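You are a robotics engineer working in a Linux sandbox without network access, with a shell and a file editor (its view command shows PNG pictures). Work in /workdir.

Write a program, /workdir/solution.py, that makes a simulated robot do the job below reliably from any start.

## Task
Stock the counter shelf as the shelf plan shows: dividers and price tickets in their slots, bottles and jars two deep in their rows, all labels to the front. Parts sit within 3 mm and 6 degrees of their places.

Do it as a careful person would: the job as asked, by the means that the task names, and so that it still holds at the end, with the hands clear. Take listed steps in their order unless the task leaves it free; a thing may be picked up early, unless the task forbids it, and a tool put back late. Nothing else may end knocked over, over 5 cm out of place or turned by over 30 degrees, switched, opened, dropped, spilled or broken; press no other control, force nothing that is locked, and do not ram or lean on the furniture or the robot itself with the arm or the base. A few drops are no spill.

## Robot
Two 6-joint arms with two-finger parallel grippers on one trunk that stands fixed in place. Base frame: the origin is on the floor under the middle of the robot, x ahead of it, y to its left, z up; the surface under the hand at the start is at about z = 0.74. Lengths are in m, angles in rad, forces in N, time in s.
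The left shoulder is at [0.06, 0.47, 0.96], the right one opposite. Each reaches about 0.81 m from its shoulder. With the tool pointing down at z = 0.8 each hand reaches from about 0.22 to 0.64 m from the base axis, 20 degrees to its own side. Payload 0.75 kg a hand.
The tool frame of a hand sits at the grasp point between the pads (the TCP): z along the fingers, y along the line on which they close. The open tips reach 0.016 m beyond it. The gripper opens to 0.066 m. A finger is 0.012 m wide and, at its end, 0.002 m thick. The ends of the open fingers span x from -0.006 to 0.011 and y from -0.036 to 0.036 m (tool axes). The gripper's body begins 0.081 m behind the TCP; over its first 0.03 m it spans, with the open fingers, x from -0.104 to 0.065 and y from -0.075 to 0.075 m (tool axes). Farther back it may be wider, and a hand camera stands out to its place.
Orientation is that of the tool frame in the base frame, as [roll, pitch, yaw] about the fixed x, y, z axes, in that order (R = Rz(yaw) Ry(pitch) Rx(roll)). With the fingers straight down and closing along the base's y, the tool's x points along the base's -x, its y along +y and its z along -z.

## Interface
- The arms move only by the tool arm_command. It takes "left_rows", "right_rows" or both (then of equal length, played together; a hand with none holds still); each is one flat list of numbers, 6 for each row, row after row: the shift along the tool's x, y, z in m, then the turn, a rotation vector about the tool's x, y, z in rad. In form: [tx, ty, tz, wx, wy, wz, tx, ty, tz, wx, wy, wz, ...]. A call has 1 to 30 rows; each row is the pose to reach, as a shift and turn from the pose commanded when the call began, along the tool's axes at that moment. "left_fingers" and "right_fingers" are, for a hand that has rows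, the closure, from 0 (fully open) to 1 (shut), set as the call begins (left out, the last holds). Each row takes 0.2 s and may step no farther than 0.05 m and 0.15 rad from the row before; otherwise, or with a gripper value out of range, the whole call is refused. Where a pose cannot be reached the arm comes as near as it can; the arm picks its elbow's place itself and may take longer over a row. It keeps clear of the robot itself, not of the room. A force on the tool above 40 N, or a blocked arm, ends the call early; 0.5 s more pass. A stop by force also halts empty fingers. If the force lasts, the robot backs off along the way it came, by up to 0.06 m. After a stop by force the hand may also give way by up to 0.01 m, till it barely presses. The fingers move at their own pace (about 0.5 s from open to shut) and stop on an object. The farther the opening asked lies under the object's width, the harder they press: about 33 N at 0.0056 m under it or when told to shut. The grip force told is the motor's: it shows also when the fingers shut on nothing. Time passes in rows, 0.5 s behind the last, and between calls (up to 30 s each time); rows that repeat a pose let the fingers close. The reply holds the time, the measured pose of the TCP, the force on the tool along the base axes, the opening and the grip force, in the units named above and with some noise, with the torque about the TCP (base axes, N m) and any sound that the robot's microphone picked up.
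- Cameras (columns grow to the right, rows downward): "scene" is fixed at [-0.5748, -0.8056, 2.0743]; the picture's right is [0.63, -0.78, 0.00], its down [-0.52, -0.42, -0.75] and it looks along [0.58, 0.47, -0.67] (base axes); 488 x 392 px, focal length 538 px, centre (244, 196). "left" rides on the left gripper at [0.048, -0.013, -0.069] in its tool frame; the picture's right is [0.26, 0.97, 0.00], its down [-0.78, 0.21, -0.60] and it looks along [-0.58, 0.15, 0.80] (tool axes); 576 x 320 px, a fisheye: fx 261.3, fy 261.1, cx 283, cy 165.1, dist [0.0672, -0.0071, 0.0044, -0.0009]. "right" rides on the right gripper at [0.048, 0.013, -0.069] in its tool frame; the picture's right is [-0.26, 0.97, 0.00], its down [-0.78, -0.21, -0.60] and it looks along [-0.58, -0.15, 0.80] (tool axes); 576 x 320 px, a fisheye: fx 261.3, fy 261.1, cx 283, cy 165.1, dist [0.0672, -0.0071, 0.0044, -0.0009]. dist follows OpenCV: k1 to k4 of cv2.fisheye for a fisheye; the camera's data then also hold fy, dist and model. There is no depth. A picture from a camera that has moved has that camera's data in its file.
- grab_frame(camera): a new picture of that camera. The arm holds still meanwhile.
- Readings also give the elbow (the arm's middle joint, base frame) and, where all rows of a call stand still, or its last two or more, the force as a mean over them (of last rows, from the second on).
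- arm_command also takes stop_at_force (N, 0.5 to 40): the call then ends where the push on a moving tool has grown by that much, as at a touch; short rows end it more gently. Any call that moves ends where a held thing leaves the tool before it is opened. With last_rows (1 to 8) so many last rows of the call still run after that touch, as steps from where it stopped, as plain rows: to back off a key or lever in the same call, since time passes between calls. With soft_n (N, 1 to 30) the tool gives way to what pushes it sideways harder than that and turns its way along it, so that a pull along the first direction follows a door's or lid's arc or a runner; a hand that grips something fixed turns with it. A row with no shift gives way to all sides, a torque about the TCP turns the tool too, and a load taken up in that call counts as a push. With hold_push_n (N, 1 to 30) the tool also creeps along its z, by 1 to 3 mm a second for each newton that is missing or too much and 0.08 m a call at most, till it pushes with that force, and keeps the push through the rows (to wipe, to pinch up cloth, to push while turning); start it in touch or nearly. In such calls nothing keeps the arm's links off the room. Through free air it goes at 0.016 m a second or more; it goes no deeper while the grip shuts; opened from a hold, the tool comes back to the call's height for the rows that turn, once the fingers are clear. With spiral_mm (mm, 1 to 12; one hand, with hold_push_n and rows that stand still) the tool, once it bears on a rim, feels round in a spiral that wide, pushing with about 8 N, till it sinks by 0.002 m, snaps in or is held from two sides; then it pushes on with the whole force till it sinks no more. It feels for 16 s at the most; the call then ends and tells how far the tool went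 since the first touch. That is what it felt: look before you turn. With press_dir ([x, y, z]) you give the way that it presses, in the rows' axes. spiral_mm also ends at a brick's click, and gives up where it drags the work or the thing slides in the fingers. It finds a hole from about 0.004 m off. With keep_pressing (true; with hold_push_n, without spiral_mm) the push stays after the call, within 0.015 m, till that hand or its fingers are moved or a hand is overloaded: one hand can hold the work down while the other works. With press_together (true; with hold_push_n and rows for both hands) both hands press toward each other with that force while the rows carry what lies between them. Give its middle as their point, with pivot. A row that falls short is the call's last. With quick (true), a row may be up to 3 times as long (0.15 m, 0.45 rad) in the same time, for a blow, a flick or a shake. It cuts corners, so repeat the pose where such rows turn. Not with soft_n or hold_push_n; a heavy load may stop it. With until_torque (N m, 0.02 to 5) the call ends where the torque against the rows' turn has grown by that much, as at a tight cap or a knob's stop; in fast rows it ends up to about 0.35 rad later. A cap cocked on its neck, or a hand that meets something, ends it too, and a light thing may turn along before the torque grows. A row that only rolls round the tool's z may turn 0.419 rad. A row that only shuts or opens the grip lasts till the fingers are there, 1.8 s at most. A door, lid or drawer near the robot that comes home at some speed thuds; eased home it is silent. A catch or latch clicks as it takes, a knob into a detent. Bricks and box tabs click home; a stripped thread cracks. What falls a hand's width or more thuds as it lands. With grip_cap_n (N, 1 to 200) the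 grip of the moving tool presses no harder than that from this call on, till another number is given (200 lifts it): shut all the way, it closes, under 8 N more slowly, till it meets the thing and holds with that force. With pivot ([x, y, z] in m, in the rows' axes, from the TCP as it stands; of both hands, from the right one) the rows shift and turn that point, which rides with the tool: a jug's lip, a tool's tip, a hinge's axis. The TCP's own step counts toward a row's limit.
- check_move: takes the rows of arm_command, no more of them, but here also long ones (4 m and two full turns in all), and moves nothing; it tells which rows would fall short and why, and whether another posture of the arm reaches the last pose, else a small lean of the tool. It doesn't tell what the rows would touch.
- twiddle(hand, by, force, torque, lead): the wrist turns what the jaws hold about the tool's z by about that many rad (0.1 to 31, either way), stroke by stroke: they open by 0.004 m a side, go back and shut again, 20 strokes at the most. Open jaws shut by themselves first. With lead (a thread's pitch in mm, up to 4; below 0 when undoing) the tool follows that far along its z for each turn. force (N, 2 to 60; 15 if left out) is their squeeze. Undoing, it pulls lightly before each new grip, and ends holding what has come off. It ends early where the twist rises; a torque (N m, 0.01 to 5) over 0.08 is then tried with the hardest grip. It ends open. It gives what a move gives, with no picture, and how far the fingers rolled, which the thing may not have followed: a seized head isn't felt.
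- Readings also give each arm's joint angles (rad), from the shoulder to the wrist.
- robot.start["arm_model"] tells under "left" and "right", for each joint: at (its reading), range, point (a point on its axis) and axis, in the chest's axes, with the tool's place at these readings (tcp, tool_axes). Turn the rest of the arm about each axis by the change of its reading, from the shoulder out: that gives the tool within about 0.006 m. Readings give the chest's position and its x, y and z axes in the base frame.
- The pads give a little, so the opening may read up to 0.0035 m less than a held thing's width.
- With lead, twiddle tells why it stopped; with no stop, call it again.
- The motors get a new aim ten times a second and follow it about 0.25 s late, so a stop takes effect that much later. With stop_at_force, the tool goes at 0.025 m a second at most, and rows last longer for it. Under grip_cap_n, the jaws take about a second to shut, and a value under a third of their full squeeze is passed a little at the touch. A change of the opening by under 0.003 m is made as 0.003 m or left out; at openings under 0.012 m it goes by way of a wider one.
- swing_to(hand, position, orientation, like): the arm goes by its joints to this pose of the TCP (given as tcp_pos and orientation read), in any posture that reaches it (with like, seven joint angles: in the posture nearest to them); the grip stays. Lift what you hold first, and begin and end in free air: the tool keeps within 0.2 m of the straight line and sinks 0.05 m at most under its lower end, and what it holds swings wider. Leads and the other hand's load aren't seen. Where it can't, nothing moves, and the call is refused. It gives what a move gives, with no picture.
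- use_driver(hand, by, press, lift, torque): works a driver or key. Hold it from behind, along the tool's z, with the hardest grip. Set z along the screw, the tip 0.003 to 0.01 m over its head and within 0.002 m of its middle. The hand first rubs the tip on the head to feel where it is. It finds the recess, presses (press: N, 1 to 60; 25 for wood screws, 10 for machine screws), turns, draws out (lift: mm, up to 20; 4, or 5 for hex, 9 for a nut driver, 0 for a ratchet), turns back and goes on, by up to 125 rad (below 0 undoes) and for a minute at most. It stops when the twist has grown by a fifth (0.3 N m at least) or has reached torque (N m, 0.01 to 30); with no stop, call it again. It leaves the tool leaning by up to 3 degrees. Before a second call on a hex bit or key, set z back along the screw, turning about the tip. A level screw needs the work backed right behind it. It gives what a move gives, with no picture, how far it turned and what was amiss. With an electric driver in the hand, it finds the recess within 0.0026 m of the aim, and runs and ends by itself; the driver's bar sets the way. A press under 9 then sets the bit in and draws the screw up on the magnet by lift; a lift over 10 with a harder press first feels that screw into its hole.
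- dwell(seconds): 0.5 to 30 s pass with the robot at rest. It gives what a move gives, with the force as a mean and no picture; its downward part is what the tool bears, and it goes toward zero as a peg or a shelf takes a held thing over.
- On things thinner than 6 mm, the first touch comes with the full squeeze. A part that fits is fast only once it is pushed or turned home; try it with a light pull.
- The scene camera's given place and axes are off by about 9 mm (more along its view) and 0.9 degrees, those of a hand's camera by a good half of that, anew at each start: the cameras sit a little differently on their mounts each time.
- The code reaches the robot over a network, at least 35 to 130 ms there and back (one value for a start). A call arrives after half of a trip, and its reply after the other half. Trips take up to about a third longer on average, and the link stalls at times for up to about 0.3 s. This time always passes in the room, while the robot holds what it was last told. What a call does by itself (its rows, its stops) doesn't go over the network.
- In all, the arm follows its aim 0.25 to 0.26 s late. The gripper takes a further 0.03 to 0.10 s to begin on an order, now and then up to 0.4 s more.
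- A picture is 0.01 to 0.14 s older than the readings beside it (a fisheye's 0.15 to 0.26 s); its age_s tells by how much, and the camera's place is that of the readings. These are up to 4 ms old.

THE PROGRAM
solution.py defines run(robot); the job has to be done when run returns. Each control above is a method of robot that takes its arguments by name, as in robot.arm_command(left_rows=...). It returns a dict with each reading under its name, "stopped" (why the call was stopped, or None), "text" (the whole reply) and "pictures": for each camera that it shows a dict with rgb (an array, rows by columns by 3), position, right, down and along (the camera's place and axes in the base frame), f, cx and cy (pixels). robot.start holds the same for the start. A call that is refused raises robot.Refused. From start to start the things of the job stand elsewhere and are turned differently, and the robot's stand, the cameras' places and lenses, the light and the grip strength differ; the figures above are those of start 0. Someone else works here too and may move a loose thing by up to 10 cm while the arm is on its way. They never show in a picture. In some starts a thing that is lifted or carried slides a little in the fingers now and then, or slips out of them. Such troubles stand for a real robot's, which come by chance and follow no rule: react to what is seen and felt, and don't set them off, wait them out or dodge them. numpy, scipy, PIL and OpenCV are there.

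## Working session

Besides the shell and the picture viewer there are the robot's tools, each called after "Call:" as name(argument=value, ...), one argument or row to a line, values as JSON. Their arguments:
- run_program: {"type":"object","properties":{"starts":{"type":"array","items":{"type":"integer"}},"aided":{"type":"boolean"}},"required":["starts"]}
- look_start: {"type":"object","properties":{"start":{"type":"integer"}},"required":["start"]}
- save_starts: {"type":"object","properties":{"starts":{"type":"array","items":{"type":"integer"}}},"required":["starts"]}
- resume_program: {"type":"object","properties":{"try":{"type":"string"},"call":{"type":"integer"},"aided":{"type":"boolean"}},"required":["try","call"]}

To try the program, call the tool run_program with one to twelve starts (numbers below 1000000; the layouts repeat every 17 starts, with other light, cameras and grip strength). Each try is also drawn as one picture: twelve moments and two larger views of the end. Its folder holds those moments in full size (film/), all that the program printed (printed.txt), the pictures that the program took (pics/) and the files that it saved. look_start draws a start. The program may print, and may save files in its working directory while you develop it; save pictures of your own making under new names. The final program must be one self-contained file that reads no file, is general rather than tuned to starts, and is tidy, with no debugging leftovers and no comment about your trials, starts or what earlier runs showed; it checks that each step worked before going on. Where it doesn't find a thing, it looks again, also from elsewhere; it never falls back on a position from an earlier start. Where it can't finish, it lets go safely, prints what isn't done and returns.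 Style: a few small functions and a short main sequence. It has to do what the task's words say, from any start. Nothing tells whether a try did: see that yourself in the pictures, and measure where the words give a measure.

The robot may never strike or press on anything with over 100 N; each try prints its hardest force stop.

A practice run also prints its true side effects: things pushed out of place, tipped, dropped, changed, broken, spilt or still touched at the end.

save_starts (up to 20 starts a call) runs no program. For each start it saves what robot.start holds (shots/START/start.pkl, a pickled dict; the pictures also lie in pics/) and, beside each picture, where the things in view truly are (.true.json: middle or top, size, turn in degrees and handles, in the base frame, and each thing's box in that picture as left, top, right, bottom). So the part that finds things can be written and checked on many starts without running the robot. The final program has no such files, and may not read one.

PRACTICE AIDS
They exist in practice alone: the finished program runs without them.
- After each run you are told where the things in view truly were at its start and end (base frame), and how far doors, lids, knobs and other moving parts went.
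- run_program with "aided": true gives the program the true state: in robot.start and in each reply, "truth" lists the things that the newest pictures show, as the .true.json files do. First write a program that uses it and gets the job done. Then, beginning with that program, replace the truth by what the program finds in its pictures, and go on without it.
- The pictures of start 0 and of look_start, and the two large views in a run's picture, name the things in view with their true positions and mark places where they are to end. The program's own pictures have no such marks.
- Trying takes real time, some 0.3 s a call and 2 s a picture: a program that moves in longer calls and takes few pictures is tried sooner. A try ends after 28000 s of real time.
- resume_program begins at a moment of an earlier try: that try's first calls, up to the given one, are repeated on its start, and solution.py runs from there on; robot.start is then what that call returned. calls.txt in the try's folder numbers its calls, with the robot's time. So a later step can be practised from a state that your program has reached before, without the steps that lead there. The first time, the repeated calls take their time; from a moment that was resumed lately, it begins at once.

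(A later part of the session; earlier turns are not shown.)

```bash
cd /workdir && cat src/f_aLabels.py | cut -c1-150 | head -20; cat src/f_containers.py src/g_scene.py src/h_plan.py
```

```text
SHADES = ' .:-+*#@'
# The print all round each label, from behind to behind in steps of 3 degrees.
LABELS = {
    'coriander': [
        '                                              .:---:::::----::::::----::..              .............                   ',
        '                                                .......::................               ..::::::::::::::.               ',
        '                        ......     ......      ..::::::::.:::::::::::...     ...::::..  ...          ..                 ',
        '                        .........:+#@@@##+:    .::::::::::::::---:::::::..   .-+*###*-:..........                       ',
        '                               ..-*#@@@@#*:.        ..::::::::::::.        .:--+*####+-..   ...........                 ',
        '                           ......:-**##**-.         ..:::::::::::::......  .:-+**#***-:..   .........::..               ',
        '                        .......    .-++++-..     ..-+**##############*+-:.....:-*#*+-:...............::::               ',
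        '                        ..........:-***-:.......:-*#@@@@@@@@@@@@@@@@#*-:........ ....   ..::::::::....:::               '],
    'tandoori': [
        '                          .                      .--:.:-+-::-::-:++::.                   ::---++++-. ...:..             ',
        '                        ......                   .:--++------::-----+-.                 .:-++-----:. ...:....           ',
        '               .:--:   .....::...   :+***:  .....   ... .......:..  .......    .--:     ...:::.     .:-::.....          ',
        '               .---:.  ..::...:..  .-*@@#:  :+-+++***+++--*+-++*++-.++*#+*+: .-*#*-.   ....::..  ...:-:::......   .     ',
        '               .:--:.  ..:.....    -#@@#*:  .--++++++-------------:.+-+*--: ..:::....  ...::--:.....::..:....  .....    ',
        '               .::::   ........    .:-:. ..          .:.        .:...     ....-*##*-:...:::---:....::::::..... ......   ',
        '                      ..........    .---...........:+#@@*+-:-*###*-..   .....:*@@@#*-::::::--:::::.::::::..........     ',
TURNS = 72


def rim(radius, z, angles, inward, colour):
    """Edge rows along a level circle. Inward is given as (outward from the axis, up)."""
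    out = np.c_[np.cos(angles), np.sin(angles), 0 * angles]
    return np.c_[out * radius + Z * z, np.cross(Z, out), out * inward[0] + Z * inward[1], np.tile(colour, (len(angles), 1))]


def flanks(eye, radius, top, bottom, count, colour):
    """Edge rows along the two sides of an upright cylinder's outline."""
    angles = np.arctan2(eye[1], eye[0]) + np.arccos(min(radius / np.hypot(*eye[:2]), 1)) * np.array([1, -1])
    return [edge(radius * out + Z * top, radius * out + Z * bottom, count, -out, colour) for out in turn(2, angles) @ X]


class Container(Thing):
    """A bottle or a jar, with a coloured cap."""
    STANDING, SUNK = (.005, .005, .0007, .001, .001, 1e-4), 0

    def solids(self, T=None):
        return [column(radius, low, high, self.T if T is None else T) for radius, low, high in self.PROFILE]

    @classmethod
    def grasps(cls):
        """Tool poses with the pads on the cap, by tilt and roll and then by heading, and a cost for each tilt and roll."""
        tilt, roll = lattice(np.radians(np.arange(0, 91, 10)), (0, np.pi)).T
        R = aim(np.arange(TURNS) * 2 * np.pi / TURNS, tilt[:, None], roll[:, None])
        return pose(-.011 * Z - R @ PAD, R), .1 * abs(tilt - .7)

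    def cap_edges(self, eye):
        toward, half = np.arctan2(eye[1], eye[0]), np.arccos(min(self.CAP / np.hypot(*eye[:2]), 1))
        angles = np.linspace(-np.pi, np.pi, int(self.CAP * 1600), endpoint=False)
        near = abs(angles) < half
        out = [rim(self.CAP - .0003, -.0003, toward + angles[~near if eye[2] > 0 else near], (-1, -.1), self.TINT)]
        if half:
            out += [rim(self.CAP, -self.SKIRT, toward + angles[abs(angles) < half - .3], (0, 1), self.TINT),
                    *flanks(eye, self.CAP, -.003, .003 - self.SKIRT, 5, self.TINT)]
        return out

    def edges(self, eye):
        out = self.cap_edges(eye)
        top, bottom = self.LABEL
        if np.hypot(*eye[:2]) > self.RADIUS + .4 * (eye[2] - top):
            out += [*flanks(eye, self.RADIUS + .0002, top - .002, bottom - .006, 12, (0, 0, 0)),
                    rim(self.RADIUS, top, np.arctan2(eye[1], eye[0]) + np.linspace(-1, 1, 15), (0, -1), (0, .3, .7))]
        return np.vstack(out)

    def unwrap(self, view, heights, solids):
        """The colours all round the body, degree by degree from behind, and how well each of them shows."""
        out = turn(2, np.radians(np.arange(360) + .5)) @ Y
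        points = apply(self.T, out * self.RADIUS + Z * heights[:, None, None])
        to_eye = view.T[:3, 3] - points
        facing = (unit(to_eye) * (out @ self.T[:3, :3].T)).sum(-1).clip(.15) - .15
        return sample(view.rgb, view.project(points)) + 8, facing / np.linalg.norm(to_eye, axis=-1) * view.shows(points, solids)

    def ink(self, view, solids):
        """How much darker than the paper the label is, in eight rows, and how well each place shows."""
        rgb, weight = self.unwrap(view, np.linspace(*self.LABEL, 36)[2:-2], solids)
        light = np.float32(np.log(rgb @ (.25, .25, .5)))
        paper = cv2.blur(cv2.dilate(light * (weight > 0), np.ones((17, 9))), (9, 5))
        dark = np.sqrt((paper - light).clip(.04, .9)).reshape(8, 4, 360).mean(1)
        return gaussian_filter1d(dark, 1, mode='wrap'), weight.reshape(8, 4, 360).min(1)

    def read_label(self, views, solids=()):
        """The turn about its axis by which the label's print stands off this pose, and how well the print matches."""
        pattern = np.array([[SHADES.index(c) for c in row] for row in LABELS[self.name]], float)
        pattern = gaussian_filter1d(pattern.repeat(3, 1), 1.2, mode='wrap')
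        patterns = np.array([np.roll(pattern, shift, 1) for shift in range(-180, 180)])
        score, total = np.zeros(360), 1e-9
        for view in views:
            ink, weight = self.ink(view, solids)
            a, b = (x - (x * weight).sum(-1, keepdims=True) / (weight.sum(-1, keepdims=True) + 1e-9) for x in (patterns, ink))
            match = (a * b * weight).sum((1, 2)) / np.sqrt((a * a * weight).sum((1, 2)) * (b * b * weight).sum() + 1e-9)
            score, total = score + match * weight.sum() * min((weight > 0).sum() / 500, 1), total + weight.sum()
        return np.radians(score.argmax() - 180), score.max() / total

    @classmethod
    def candidates(cls, view, middle, span):
        """Poses, best first, at which the view shows a disc like this kind's cap."""
        size, radius = int(span * 2000), cls.CAP * 1000
        grid = lattice(np.arange(size), np.arange(size), [0])[:, [1, 0, 2]] / 1000 + (middle[0] - span, middle[1] - span, cls.STORED)
        uv = view.project(grid).reshape(size, size, 2)
        free = sample(view.free, uv)
        tint = sample(np.float32(cls.tinted(view.rgb + 8)), uv) * free
        reach = np.hypot(*np.indices((81, 81)) - 40)
        disc, ring = np.float32(reach < radius - 1), np.float32(abs(reach - radius - 3) < 2)
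        inside = cv2.filter2D(tint, -1, disc / disc.sum())
        covered = inside / (cv2.filter2D(free, -1, disc / disc.sum()) + 1e-3)
        score = covered - .5 * cv2.filter2D(tint, -1, ring / ring.sum())
        out = []
        peaks = np.argwhere((score == cv2.dilate(score, np.ones((21, 21)))) & (score > .62) & (covered > .9) & (inside > .5))
        for v, u in sorted(peaks, key=lambda peak: -score[tuple(peak)]):
            T = pose(grid[v * size + u])
            if all(np.linalg.norm(T - other) > 2 * cls.RADIUS - .01 for other in out):
                out.append(T)
        return out


class Jar(Container):
    RADIUS, HEIGHT, CAP, SKIRT, STORED, TINT = .027, .088, .026, .021, .832, (-.4, -.3, .7)
    PROFILE, LABEL = [(RADIUS, -HEIGHT, 0)], (-.039, -.070)
    COUNT, SOUGHT_AT, OPENING = 6, (.03, -.36, .81), OPEN
    SEEN_FROM = (-.5, .3, 1), (-.4, -.6, 1), (-1, 0, 1), (0, 0, 1), (0, .7, 1)
    # The logarithms of red to green and of green to blue in each dip.
    HUES = {'tandoori': (1, .35), 'herb': (-.45, 1), 'cheese': (.35, 1)}

    def identify(self, views, solids):
        heights = np.r_[np.arange(-.038, -.026, .002), np.arange(-.079, -.072, .002)]
        rgb, weight = (np.concatenate(part) for part in zip(*(self.unwrap(view, heights, solids) for view in views)))
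        hue = -np.diff(np.log(rgb))
        hue = (hue * (weight * (hue ** 2).sum(-1) * (rgb.argmin(-1) == 2))[..., None]).sum((0, 1))
        self.name = max(self.HUES, key=lambda name: hue @ unit(np.array(self.HUES[name])))
        return True

    @staticmethod
    def tinted(rgb):
        return rgb[..., 2] > 1.8 * rgb[..., :2].max(-1)


class Bottle(Container):
    RADIUS, HEIGHT, CAP, SKIRT, STORED, TINT = .0235, .196, .0145, .022, .940, (.7, -.4, -.3)
    PROFILE, LABEL = [(RADIUS, -HEIGHT, -.055), (.019, -.055, -.035), (CAP, -.035, 0)], (-.113, -.166)
    COUNT, SOUGHT_AT, OPENING = 4, (.2, .33, .9), .048
    SEEN_FROM = (-.6, -.3, 1), (-1, .4, .8), (-.7, -.7, .7), (-.2, 0, 1), (-1, 0, .5)

    def identify(self, views, solids):
        self.name = 'coriander'
        return True

    @staticmethod
    def tinted(rgb):
        return (rgb[..., 0] > 2 * rgb[..., 1:].max(-1)) & (rgb[..., 0] > 90)


# ---------------------------------------------------------------- the scene

FIXTURES = SHELF + [block((-.3, -.8, .7), (.6, .8, FLOOR)), block((.25, -.8, .7), (.6, .15, 1.02))]
UNDERFOOT = SHELF + [block((-.3, -.8, .7), (.6, .8, .759)), block((0, -OUTER, .7), (DEPTH, OUTER, FLOOR))]


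def on_shelf(T):
    return -.012 < T[0, 3] < DEPTH + .02 and abs(T[1, 3]) < OUTER + .012


class Scene:
    """The two arms and the goods that have been found."""

    def __init__(self, robot):
        self.arms, self.things = (Arm(robot, 'left'), Arm(robot, 'right')), []

    def other(self, arm):
        return self.arms[arm is self.arms[0]]

    def nearest(self, point):
        return min(self.arms, key=lambda arm: np.linalg.norm(arm.shoulder - point))

    def goods(self, but=None):
        return [solid for thing in self.things if thing is not but for solid in thing.solids()]

    def obstacles(self, arm, but=None):
        """All that the arm has to keep clear of."""
        return FIXTURES + self.goods(but or arm.load) + self.other(arm).solids()

    def screens(self, thing):
        """All that may hide a thing from a camera."""
        return UNDERFOOT + self.goods(thing) + [solid for arm in self.arms for solid in arm.solids()[:-len(HAND_BALLS)]]

    def prepare(self):
        """Lift both hands clear, and calibrate one arm after the other."""
        for arm in self.arms:
            arm.swing(arm.joints(shifted(arm.T, Z * max(1.06 - arm.T[2, 3], 0))))
        for arm in self.arms:
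            arm.swing(arm.joints(arm.home))
        for arm in self.arms:
            calibrate(arm)
            arm.park(unsurveyed())

    def park(self, *arms):
        for arm in arms or self.arms:
            arm.park(self.obstacles(arm))

    def sort_out(self, kind, views, count):
        """Of all that looks like this kind in any of the views, the ones that hold up best in all of them."""
        known, found = UNDERFOOT + self.goods(), []
        for view in views:
            for T in kind.candidates(view, np.array(kind.SOUGHT_AT), .26):
                if not on_shelf(T) and len(found) < 30 and all(np.linalg.norm(T[:3, 3] - thing.T[:3, 3]) > .01 for thing in found):
                    found.append(kind(T))
        shares = {}
        for thing in found:
            thing.T, _, shares[thing] = thing.track(views, known, reaches=(6, 4, 3, 2))
        out = []
        for thing in sorted(found, key=shares.get, reverse=True):
            others = [solid for other in out for solid in other.solids()]
            if (len(out) < count and shares[thing] > .55 and thing.identify(views, known + others)
                    and gap(thing.marks(), np.zeros(len(thing.marks())), others) > .004):
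                out.append(thing)
        return out

    def survey(self, kind):
        """Find the things of this kind that are not on the shelf, from as many sides as it takes."""
        self.things = [thing for thing in self.things if not isinstance(thing, kind) or on_shelf(thing.T)]
        count = kind.COUNT - sum(isinstance(thing, kind) for thing in self.things)
        middle, views, found = np.array(kind.SOUGHT_AT), [], []
        for toward in kind.SEEN_FROM:
            arm = self.nearest(middle + .1 * np.array(toward))
            self.park(self.other(arm))
            views.append(arm.look_at(middle[None], toward, .3, self.obstacles(arm) + unsurveyed()))
            found = self.sort_out(kind, views, count)
            if len(found) == count and len(views) > 1:
                break
            if found:
                middle = (middle + 2 * np.mean([thing.T[:3, 3] for thing in found], 0)) / 3
        self.things += found


# ---------------------------------------------------------------- choosing grasps

HOVER = .025
PLACES = {name: [upright(x, y, FLOOR + kind.HEIGHT, -np.pi / 2) for x in (.125, .055) for y in lanes] for name, kind, lanes in
          [('coriander', Bottle, (.08, .16)), ('tandoori', Jar, [0]), ('herb', Jar, [-.08]), ('cheese', Jar, [-.16])]}


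def backed_off(T):
    """The tool's pose before it takes a thing and after it has left it."""
    return shifted(T, .02 * Z - .042 * T[..., :3, 2])


def usable(kind, grasps):
    """Which grasps keep the hand itself off the thing."""
    out = True
    for side in (1, -1):
        points, radii = hand_balls(kind.OPENING, side)
        out = out & (gap(apply(grasps, points), radii, kind(np.eye(4)).solids()) > .003)
    return out


def ease(arm, T, opening, solids):
    """How well the arm can take or leave a thing with each of these tool poses: 1 at ease, 0 or less not at all."""
    q = arm.joints(np.array([T, backed_off(T), shifted(T, Z * (HOVER + .01))]))
    out = np.minimum((comfort(q).min(0) + .03) / .25, 1)
    for posture, width in (q[0], opening), (q[1], opening):
        fit = out > 0
        out[fit] = np.minimum(out[fit], (arm.clearance(posture[fit], width, solids) - .002) / .01)
    return out


def strain(score):
    return np.where(score > 0, (1 - np.minimum(score, 1)) ** 2, np.inf)


def lifted(thing, T):
    """A thing's pose once it is drawn clear of what it stood in."""
    return shifted(T, Z * (HOVER + thing.SUNK))


def can_carry(scene, arm, thing, grasp, goal):
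    return arm.route(*arm.joints(np.array([lifted(thing, thing.T), lifted(thing, goal)]) @ grasp), FIXTURES + scene.goods(thing),
                     thing.OPENING, thing.solids(inv(grasp))) is not None


def plan_container(scene, thing, goal):
    """The arm, the grasp and the place for a container's next move. Where one move cannot turn the label far enough,
    it is set down on the way, where it stood or on a free place of the shelf."""
    grasps, costs = thing.grasps()
    costs = np.where(usable(type(thing), grasps[:, 0]), costs, np.inf)[:, None]
    solids, step = FIXTURES + scene.goods(thing), 2 * np.pi / TURNS
    needed = wrap(yaw_of(goal) - yaw_of(thing.T))
    steps = round(needed / step)
    rolled = (np.arange(TURNS)[:, None] + np.arange(TURNS)) % TURNS
    free = [(*T[:2, 3], FLOOR + thing.HEIGHT) for places in PLACES.values() for T in places]
    free = [p for p in free if gap(np.array([p]) - .05 * Z, np.array([thing.RADIUS]), scene.goods(thing)) > .005 and np.linalg.norm(p - goal[:3, 3]) > .01]
    start = upright(*thing.T[:3, 3], steps * step - needed)

    def strains(T):
        return np.array([strain(ease(arm, T @ grasps, thing.OPENING, solids)) + costs for arm in scene.arms], np.float32)

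    def moves(a, b):
        """Costs by turn, arm, tilt and roll, and heading."""
        return 1 + a + np.moveaxis(b[..., rolled], 2, 0)

    first, places, there = strains(start), [], []
    for more in [goal[:3, 3]], [thing.T[:3, 3], *free[-4:]]:
        places, there = places + more, there + [strains(pose(p)) for p in more]
        hops = np.array([[moves(a, b).min((1, 2, 3)) for b in there] for a in there])
        to_go = np.full((len(places), TURNS), np.inf)
        to_go[0, 0] = 0
        for _ in range(5):
            to_go = np.minimum(to_go, (hops[..., None] + to_go[:, rolled[-np.arange(TURNS)]]).min((1, 2)))
        total = np.array([moves(first, b) + rest[(steps - np.arange(TURNS)) % TURNS, None, None, None] for b, rest in zip(there, to_go)])
        for _ in range(12):
            place, by, hand, k, heading = np.unravel_index(total.argmin(), total.shape)
            if total.min() > (2.3 if len(places) == 1 else 99):
                break
            grasp = inv(thing.T) @ start @ grasps[k, heading]
            target = upright(*places[place], yaw_of(goal) + (by - steps) * step)
            if can_carry(scene, scene.arms[hand], thing, grasp, target):
                return scene.arms[hand], grasp, target
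            total[place, :, hand, k, np.arange(heading - 2, heading + 3) % TURNS] = np.inf
    raise Trouble(f'no hand can bring the {thing} to its place')


def entry(thing, slot, hold, depth, inset, dip):
    """The tool's pose that dips a plate's nearer lower corner this deep into a slot, inset from the slot's end. Gives the corner, too."""
    near = np.sign(hold[2, 0] + 1e-9) * -1
    corner = np.array([near * thing.LENGTH / 2, 0, -thing.HEIGHT])
    tilted = pose(corner + (-near * inset, 0, thing.SUNK - depth), turn(1, near * dip / thing.LENGTH)) @ pose(-corner)
    return slot @ tilted @ inv(hold), apply(hold, corner)


def slot_strain(scene, arm, thing, slot, grasps):
    solids = FIXTURES + scene.goods(thing)
    entering = np.array([entry(thing, slot, inv(grasp), 0, .003, thing.DIP)[0] for grasp in grasps])
    return strain(np.minimum(*(ease(arm, T, thing.OPENING, solids) for T in (slot @ grasps, entering))))


def meeting_place(scene):
    """Where a plate goes from one hand to the other, in free air between the shoulders."""
    return upright(*(scene.arms[0].shoulder + scene.arms[1].shoulder)[:2] / 2 + (.27, 0), .95, -np.pi / 2)


def plan_taking(scene, giver, q, thing, T, placing):
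    """The cost and the grasp with which the other hand best takes a plate at T from the giver in the posture q."""
    grasps, costs = placing
    total = costs + strain(ease(scene.other(giver), T @ grasps, thing.OPENING, giver.solids(q, thing.OPENING)))
    return total.min(initial=np.inf), grasps[total.argmin()] if len(grasps) else None


def placing_grasps(scene, arm, thing, slots):
    """The grasps with which this arm can put a plate into its slot, either way round that is given, and their costs."""
    grasps, costs = thing.grasps()
    costs = np.where(usable(type(thing), grasps), costs, np.inf) + np.min([slot_strain(scene, arm, thing, slot, grasps) for slot in slots], 0)
    return grasps[costs < np.inf], costs[costs < np.inf]


def plan_plate(scene, thing, slots):
    """The arm and the grasp with which to pick a plate up, for its slot or for passing it to the other hand."""
    solids, meeting, options = FIXTURES + scene.goods(thing), meeting_place(scene), []
    placing = {arm: placing_grasps(scene, arm, thing, slots) for arm in scene.arms}
    for arm, (grasps, costs) in placing.items():
        options += zip(costs + strain(ease(arm, thing.T @ grasps, thing.OPENING, solids)), [arm] * len(grasps), grasps)
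    if min([option[0] for option in options], default=np.inf) > 1:
        grasps, costs = thing.grasps()
        for arm in scene.arms:
            giving = np.where(usable(type(thing), grasps), costs, np.inf) + sum(strain(ease(arm, T @ grasps, thing.OPENING, solids)) for T in (thing.T, meeting))
            for k in np.argsort(giving)[:min(40, (giving < np.inf).sum())]:
                taking = plan_taking(scene, arm, arm.joints(meeting @ grasps[k]), thing, meeting, placing[scene.other(arm)])[0]
                options.append((.6 + giving[k] + taking, arm, grasps[k]))
    cost, arm, grasp = min(options, key=lambda option: option[0], default=(np.inf, None, None))
    if cost == np.inf:
        raise Trouble(f'no hand can bring the {thing} to its slot')
    return arm, grasp
```

```bash
cd /workdir && cat build.py off.py dev/rec.py dev/common.py dev/div1.py tmp/fake.py tmp/t3.py tmp/shelves.json
```

```text
"""build.py [dev files...]: lib.py = src/*; solution.py = src/* (+ dev files)"""
import sys,glob
src=''.join(open(f).read() for f in sorted(glob.glob('/workdir/src/*.py')))
open('/workdir/lib.py','w').write(src)
if sys.argv[1:]==['final']: open('/workdir/solution.py','w').write(src)
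elif sys.argv[1:]: open('/workdir/solution.py','w').write(src+'\n'+'\n'.join(open('/workdir/'+f).read() for f in sys.argv[1:]))
"""offline helpers"""
from lib import *
import pickle,glob,json,os
from mont import mont
np.set_printoptions(precision=4,suppress=True,linewidth=200)
class Run:
    def __init__(s,d):
        s.dir=d if d.startswith('/') else '/workdir/runs/'+d;s.log,s.notes=pickle.load(open(s.dir+'/log.pkl','rb'));s.start=s.log[0][2]
        files=sorted([f for f in glob.glob(s.dir+'/pics/*.png') if not os.path.basename(f).startswith('000')],key=lambda f:int(os.path.basename(f).split('_')[0]))
        calls=[i for i,l in enumerate(s.log) if l[0]=='grab_frame'];s.files=dict(zip(calls[::-1],files[::-1]))
    def picture(s,n,name):
        p=dict(s.log[n][2]['pictures'][name]);p['rgb']=cv2.imread(s.files[n])[...,::-1].copy();return p
    def arm(s,state):
        a=Arm(s,state['name']);vars(a).update(state);return a
    def view(s,note,key='arm'):
        a=s.arm(note[key]);n=note['call']
        while a.name not in s.log[n][2].get('pictures',{}): n-=1
        v=View(s.picture(n,a.name),a);v.call=n;return v
    def tagged(s,tag,name=None): return [n for n in s.notes if n['tag']==tag and (name is None or n['arm']['name']==name)]
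def bgr(v,s=1,gamma=1):
    im=(255*(v.rgb[...,::-1].clip(0,255)/255)**gamma).astype(np.uint8)
    return cv2.resize(im,None,fx=s,fy=s,interpolation=cv2.INTER_CUBIC) if s!=1 else np.ascontiguousarray(im)
def dots(im,uv,s=1,c=(0,255,0),r=1):
    for u in np.reshape(uv,(-1,2)): cv2.circle(im,tuple(np.int32((u+.5)*s).tolist()),r,c,-1)
    return im
def truth(start):
    T={}
    for f in glob.glob(f'/workdir/shots/{start%17}/pics/*.true.json'):
        for t in json.load(open(f))['things']: T[(t['name'],tuple(t['centre']))]=t
    return list(T.values())
def true_base(r):
    l,rr=[r.arm(r.tagged('cal',h)[-1]['arm']).shoulder for h in('left','right')]
    d=l-rr;yaw=np.arctan2(d[1],d[0])-np.pi/2;m=(l+rr)/2
    return upright(m[0],m[1],0,yaw)@pose((-.06,0,0))
def things(r,start,word):
    B=true_base(r);return [(t,B@upright(*t['centre'],np.radians(t['yaw']))) for t in truth(start) if word in t['name']]
def zoom(v,P,f=900,w=500,h=400,gamma=.7):
    "upright pinhole picture toward P; returns image and a projector"
    e=v.T[:3,3];z=unit(np.array(P)-e);x=np.cross(z,Z) if abs(z[2])<.97 else np.cross(z,X)*-1;x=unit(x);R=np.c_[x,np.cross(z,x),z]
    g=np.stack(np.meshgrid((np.arange(w)-w/2)/f,(np.arange(h)-h/2)/f),-1);g=np.concatenate([g,np.ones((h,w,1))],-1)@R.T
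    uv=v.project(e+g).astype(np.float32);im=cv2.remap(bgr(v,1,gamma),uv,None,cv2.INTER_CUBIC)
    def pr(Q):
        Q=(np.asarray(Q)-e)@R;return Q[...,:2]/Q[...,2:]*f+(w/2,h/2)
    return im,pr
SURVEYS={int(d.split('start')[1]):d for d in sorted(glob.glob('/workdir/runs/00[78]_start*'))}
def sheet(r,notes,out='/workdir/tmp/a.png',cols=4,s=1,crop=None,draw=None):
    ims=[]
    for n in notes:
        v=r.view(n);im=bgr(v,s,.75)
        if draw: draw(im,v,n)
        if crop: im=np.ascontiguousarray(im[crop[1]*s:crop[3]*s,crop[0]*s:crop[2]*s])
        cv2.putText(im,'%d %s'%(n['call'],n['tag']),(3,14),0,.5,(0,255,255),1);ims.append(im)
    mont(ims,out,cols)
import pickle, traceback, time
np.set_printoptions(precision=4, suppress=True, linewidth=200)
LOG = []
NOTES = []


class Recorder:
    def __init__(self, robot):
        self.robot, self.start, self.Refused = robot, robot.start, robot.Refused
        self.keep('start', {}, robot.start)

    def keep(self, name, args, reply):
        r = dict(reply)
        r['pictures'] = {k: {a: b for a, b in p.items() if a != 'rgb'} for k, p in (reply.get('pictures') or {}).items()}
        LOG.append((name, args, r))

    def __getattr__(self, name):
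        def call(**args):
            try:
                reply = getattr(self.robot, name)(**args)
            except self.robot.Refused as e:
                LOG.append((name, args, {'refused': str(e)}))
                raise
            self.keep(name, dict(args), reply)
            if reply.get('stopped'):
                print('STOP', len(LOG) - 1, reply['stopped'][:90])
            return reply
        return call


def note(tag, **what):
    NOTES.append(dict(what, tag=tag, call=len(LOG) - 1))


def arm_state(a):
    return {k: np.copy(v) if isinstance(v, np.ndarray) else v for k, v in vars(a).items() if k in ('name', 'base', 'offset', 'mount', 'q', 'opening', 'command', 'heading', 'bias', 'target', 'hold')}


def recorded(main):
    def run(robot):
        try:
            main(Recorder(robot))
        except Exception:
            print(traceback.format_exc()[-900:])
        finally:
            pickle.dump((LOG, NOTES), open('log.pkl', 'wb'))
    return run


rad = np.radians
FIXED = [block((-.3, -.8, .7), (.6, .8, .770)), block((.25, -.8, .7), (.6, .15, 1.02))] + SHELF


def begin(robot):
    arms = Arm(robot, 'left'), Arm(robot, 'right')
    for a in arms:
        T = a.T.copy(); T[2, 3] = max(T[2, 3], 1.06)
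        a.swing(a.joints(T))
    for a in arms:
        a.swing(a.joints(pose((.24, .47 * a.side, 1.06), aim(0, 0))))
    return arms


def shot(a, tag, **k):
    v = a.look(); note(tag, arm=arm_state(a), **k); return v


def mm(x):
    return ' '.join('%.1f' % (v * 1e3) for v in np.ravel(x))


def tw(x):
    return mm(x[:3]) + '/' + ' '.join('%.1f' % v for v in np.degrees(x[3:]))


def truths(a, robot, word):
    seen = {}
    for t in robot.start['truth'] if isinstance(robot.start['truth'], list) else []:
        if word in t['name']: seen[t['name'], tuple(t['centre'])] = a.base @ upright(*t['centre'], rad(t['yaw']))
    return [(k[0], T) for k, T in seen.items()]

@recorded
def run(robot):
    L, R = begin(robot)
    calibrate(L); note('cal', arm=arm_state(L))
    U = unsurveyed()
    v = L.look_from((-.1, .32, 1.03), (0, .32, .79), U); note('rack', arm=arm_state(L))
    C = Divider.candidates(v, np.array((0, .32)), .2)[:4]
    D = sorted([Divider(T) for T in C], key=lambda d: d.T[1, 3])
    for d in D:
        d.T, cov, share = d.track([v], [x for o in D if o is not d for x in o.solids()] + [block((-.5, -.8, .7), (.5, .8, .760))])
        print(mm(d.T[:2, 3]), '%.2f' % share, end='; ')
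    B = [block((.1, .22, .7), (.6, .8, .945))]
    for d, y, tilt, roll in (D[0], .04, 45, 180), (D[1], .12, 20, 0):
        others = [x for o in D if o is not d for x in o.solids()]
        S = FIXED + B + others
        Rg = aim(0, rad(tilt), rad(roll)); G = pose(np.array((0, 0, -.014)) - Rg @ (.004, 0, .012), Rg)
        L.go(L.joints(d.T @ G @ pose((0, 0, -.055))), S + d.solids(), rest=2)
        v = shot(L, 'pre', T=d.T); T0 = d.T
        d.T, cov, share = d.track([v], others + [block((-.5, -.8, .7), (.5, .8, .760))], spread=(.002, .002, .0005, .01, .003, .02), reaches=(6, 4, 3, 2, 2))
        print('\npre', tw(between(T0, d.T)), '%.2f' % share, end='; ')
        L.send([L.command] * 2, .024)
        L.line(d.T @ G, .012)
        print('at', mm(L.T[:3, 3] - (d.T @ G)[:3, 3]), '>', mm(L.settle(d.T @ G)), end='; ')
        shot(L, 'open', T=d.T)
        L.send([L.command] * 2, 0)
        L.load, L.hold = d, inv(L.T) @ d.T
        print('grip', mm(L.opening), tw(between(inv(G), L.hold)), end='; ')
        shot(L, 'shut', T=d.T)
        L.line(shifted(L.T, Z * .035), .008)
        shot(L, 'lifted')
        L.hold = inv(G) @ pose(between(inv(G), L.hold)[:3] * (1, 0, 1))
        goal = upright(.0898, y, FLOOR + .064) @ inv(L.hold)
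        L.go(L.joints(shifted(goal, Z * .02)), S, rest=2)
        shot(L, 'hover')
        bottom = apply(L.hold, (0, 0, -.064))
        print('settle', mm(L.settle(shifted(goal, Z * .004), bottom, .0006)), tw(between(shifted(goal, Z * .004) @ L.hold, L.T @ L.hold)), end='; ')
        shot(L, 'low')
        for dz in (-.003, -.008, -.014, -.02):
            L.follow([L.joints(shifted(goal, Z * dz))], rest=2)
            print('\n dz', dz, tw(between(goal @ L.hold, L.T @ L.hold)), LOG[-1][2]['left_mean force'], end='')
        shot(L, 'pressed')
        r = robot.arm_command(left_rows=[0] * 12, hold_push_n=10, spiral_mm=4, press_dir=(L.T[:3, :3].T @ -Z).tolist()); L.read(r)
        print('\n spiral', tw(between(goal @ L.hold, L.T @ L.hold)), r['time'], [l for l in r['text'].split('\n') if not l.startswith(('left', 'right', 'chest', 'time'))])
        shot(L, 'spiral')
        L.command = L.q
        L.send([L.command] * 2, .024); d.T = L.T @ L.hold; L.load = None
        L.line(L.T @ pose((0, 0, -.05)), .012, opening=.024); L.send([L.command] * 2, OPEN)
        shot(L, 'after', T=d.T)
import sys;sys.path.insert(0,'/workdir')
from off import *
import lib,time
class Fake:
    Refused=ValueError
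    def __init__(s):
        s.start=pickle.load(open('/workdir/shots/0/start.pkl','rb'));s.n=0
rb=Fake()
def send(self,commands,opening=None,**o): rb.n+=len(commands);self.q=self.command=commands[-1]+self.lag(commands[-1],self.heading)
Arm.send=send;Arm.look=lambda s:s.T@s.mount
for Lx in [(.43,-.12),(.435,.08),(.535,.03),(.46,-.155),(.41,-.05)]:
    U=unsurveyed();rb.n=0;t=time.time()
    for h,shots in(('right',[((-.2,-.03,1.03),(-.1,-.03,.78)),((-.03,-.36,1.15),(.03,-.36,.82)),((-.2,-.38,1.02),(0,-.36,.8)),((0,-.52,1.02),(.05,-.36,.8))]),('left',[((-.2,.03,1.03),(-.1,.03,.78)),((-.05,.32,1.1),(0,.32,.79)),((-.17,.32,.98),(0,.32,.79)),((.1,.33,1.2),(.2,.33,.9)),((-.05,.36,1.02),(.2,.33,.83))])):
        a=Arm(rb,h);a.base=upright(-Lx[0],-Lx[1],0)
        for e,p in shots:
            try: T=a.look_from(e,p,U);print(int(np.linalg.norm(T[:3,3]-e)*1e3),a.q[3:].round(1),end=' ')
            except Trouble as x: print(x,end=' ')
        a.park(U)
    print(rb.n,time.time()-t)
import sys;sys.path.insert(0,'/workdir')
from off import *
import time
np.set_printoptions(precision=2)
H={};BASE=[block((-.5,-.8,.7),(.5,.8,.759))]+SHELF
for s,d in sorted(SURVEYS.items()):
    r=Run(d);B=true_base(r)
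    for cls,tags,word in((Divider,('rack','rack2'),'divider'),(Ticket,('tickets','tickets2'),'ticket')):
        th=things(r,s,word);views=[r.view(n) for t in tags for n in r.tagged(t) if cls is Divider or n['arm']['name']=='right'];found=[]
        for v in views:
            for T in cls.candidates(v,np.array(cls.SOUGHT_AT),.22)[:10]:
                if all((abs(between(o.T,T)[:2])>(.02,.008)).any() for o in found): found.append(cls(T))
        o=''
        for p in found:
            ok=p.identify(views,BASE)
            p.T,cov,share=p.track(views,BASE,reaches=(6,4,3,2,2));ok=p.identify(views,BASE)
            sh=[p.track([v],BASE,spread=[1e-5]*6,reaches=(2,))[2] for v in views]
            t,e=min(((t,between(T,p.T)) for t,T in th),key=lambda e:np.linalg.norm(e[1][:2]));true=np.linalg.norm(e[:2])<.012
            if true and cls is Ticket: H.setdefault(t['name'],[]).append(np.r_[p.dev[0],np.ptp(p.dev[1])])
            if true or (ok and share>.4): o+=' %s%s(%s)'%(('T' if cls is Divider or p.name in t['name'] else 'W') if true else 'F','' if ok else '!',','.join('%.0f'%(x*100) for x in sh))
        print(s,word[0],len(found),o)
for k,v in H.items(): print(k,np.median(v,0),np.min(v,0),np.max(v,0))
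{"0": [0.4200000000000002, -0.019999999999999463, -4.0], "1": [0.46800000000000025, 0.0540000000000006, -1.0], "2": [0.4160000000000002, -0.15199999999999958, -1.0], "3": [0.44400000000000023, 0.10800000000000065, -2.0], "4": [0.46000000000000024, -0.15599999999999958, 5.0], "5": [0.4300000000000002, 0.07000000000000062, -1.0], "6": [0.45600000000000024, -0.007999999999999452, 1.0], "7": [0.48800000000000027, -0.07799999999999951, 0.0], "8": [0.48800000000000027, -0.01599999999999946, 1.0], "9": [0.45200000000000023, 0.07200000000000062, -1.0], "10": [0.5200000000000002, 0.008000000000000562, -1.0], "11": [0.5440000000000003, 0.026000000000000578, 1.0], "12": [0.4960000000000003, -0.03199999999999947, -1.0], "13": [0.4140000000000002, -0.0659999999999995, -1.0], "14": [0.4080000000000002, -0.043999999999999484, 2.0], "15": [0.48200000000000026, 0.07200000000000062, -15.0], "16": [0.46400000000000025, -0.07799999999999951, -1.0]}
```

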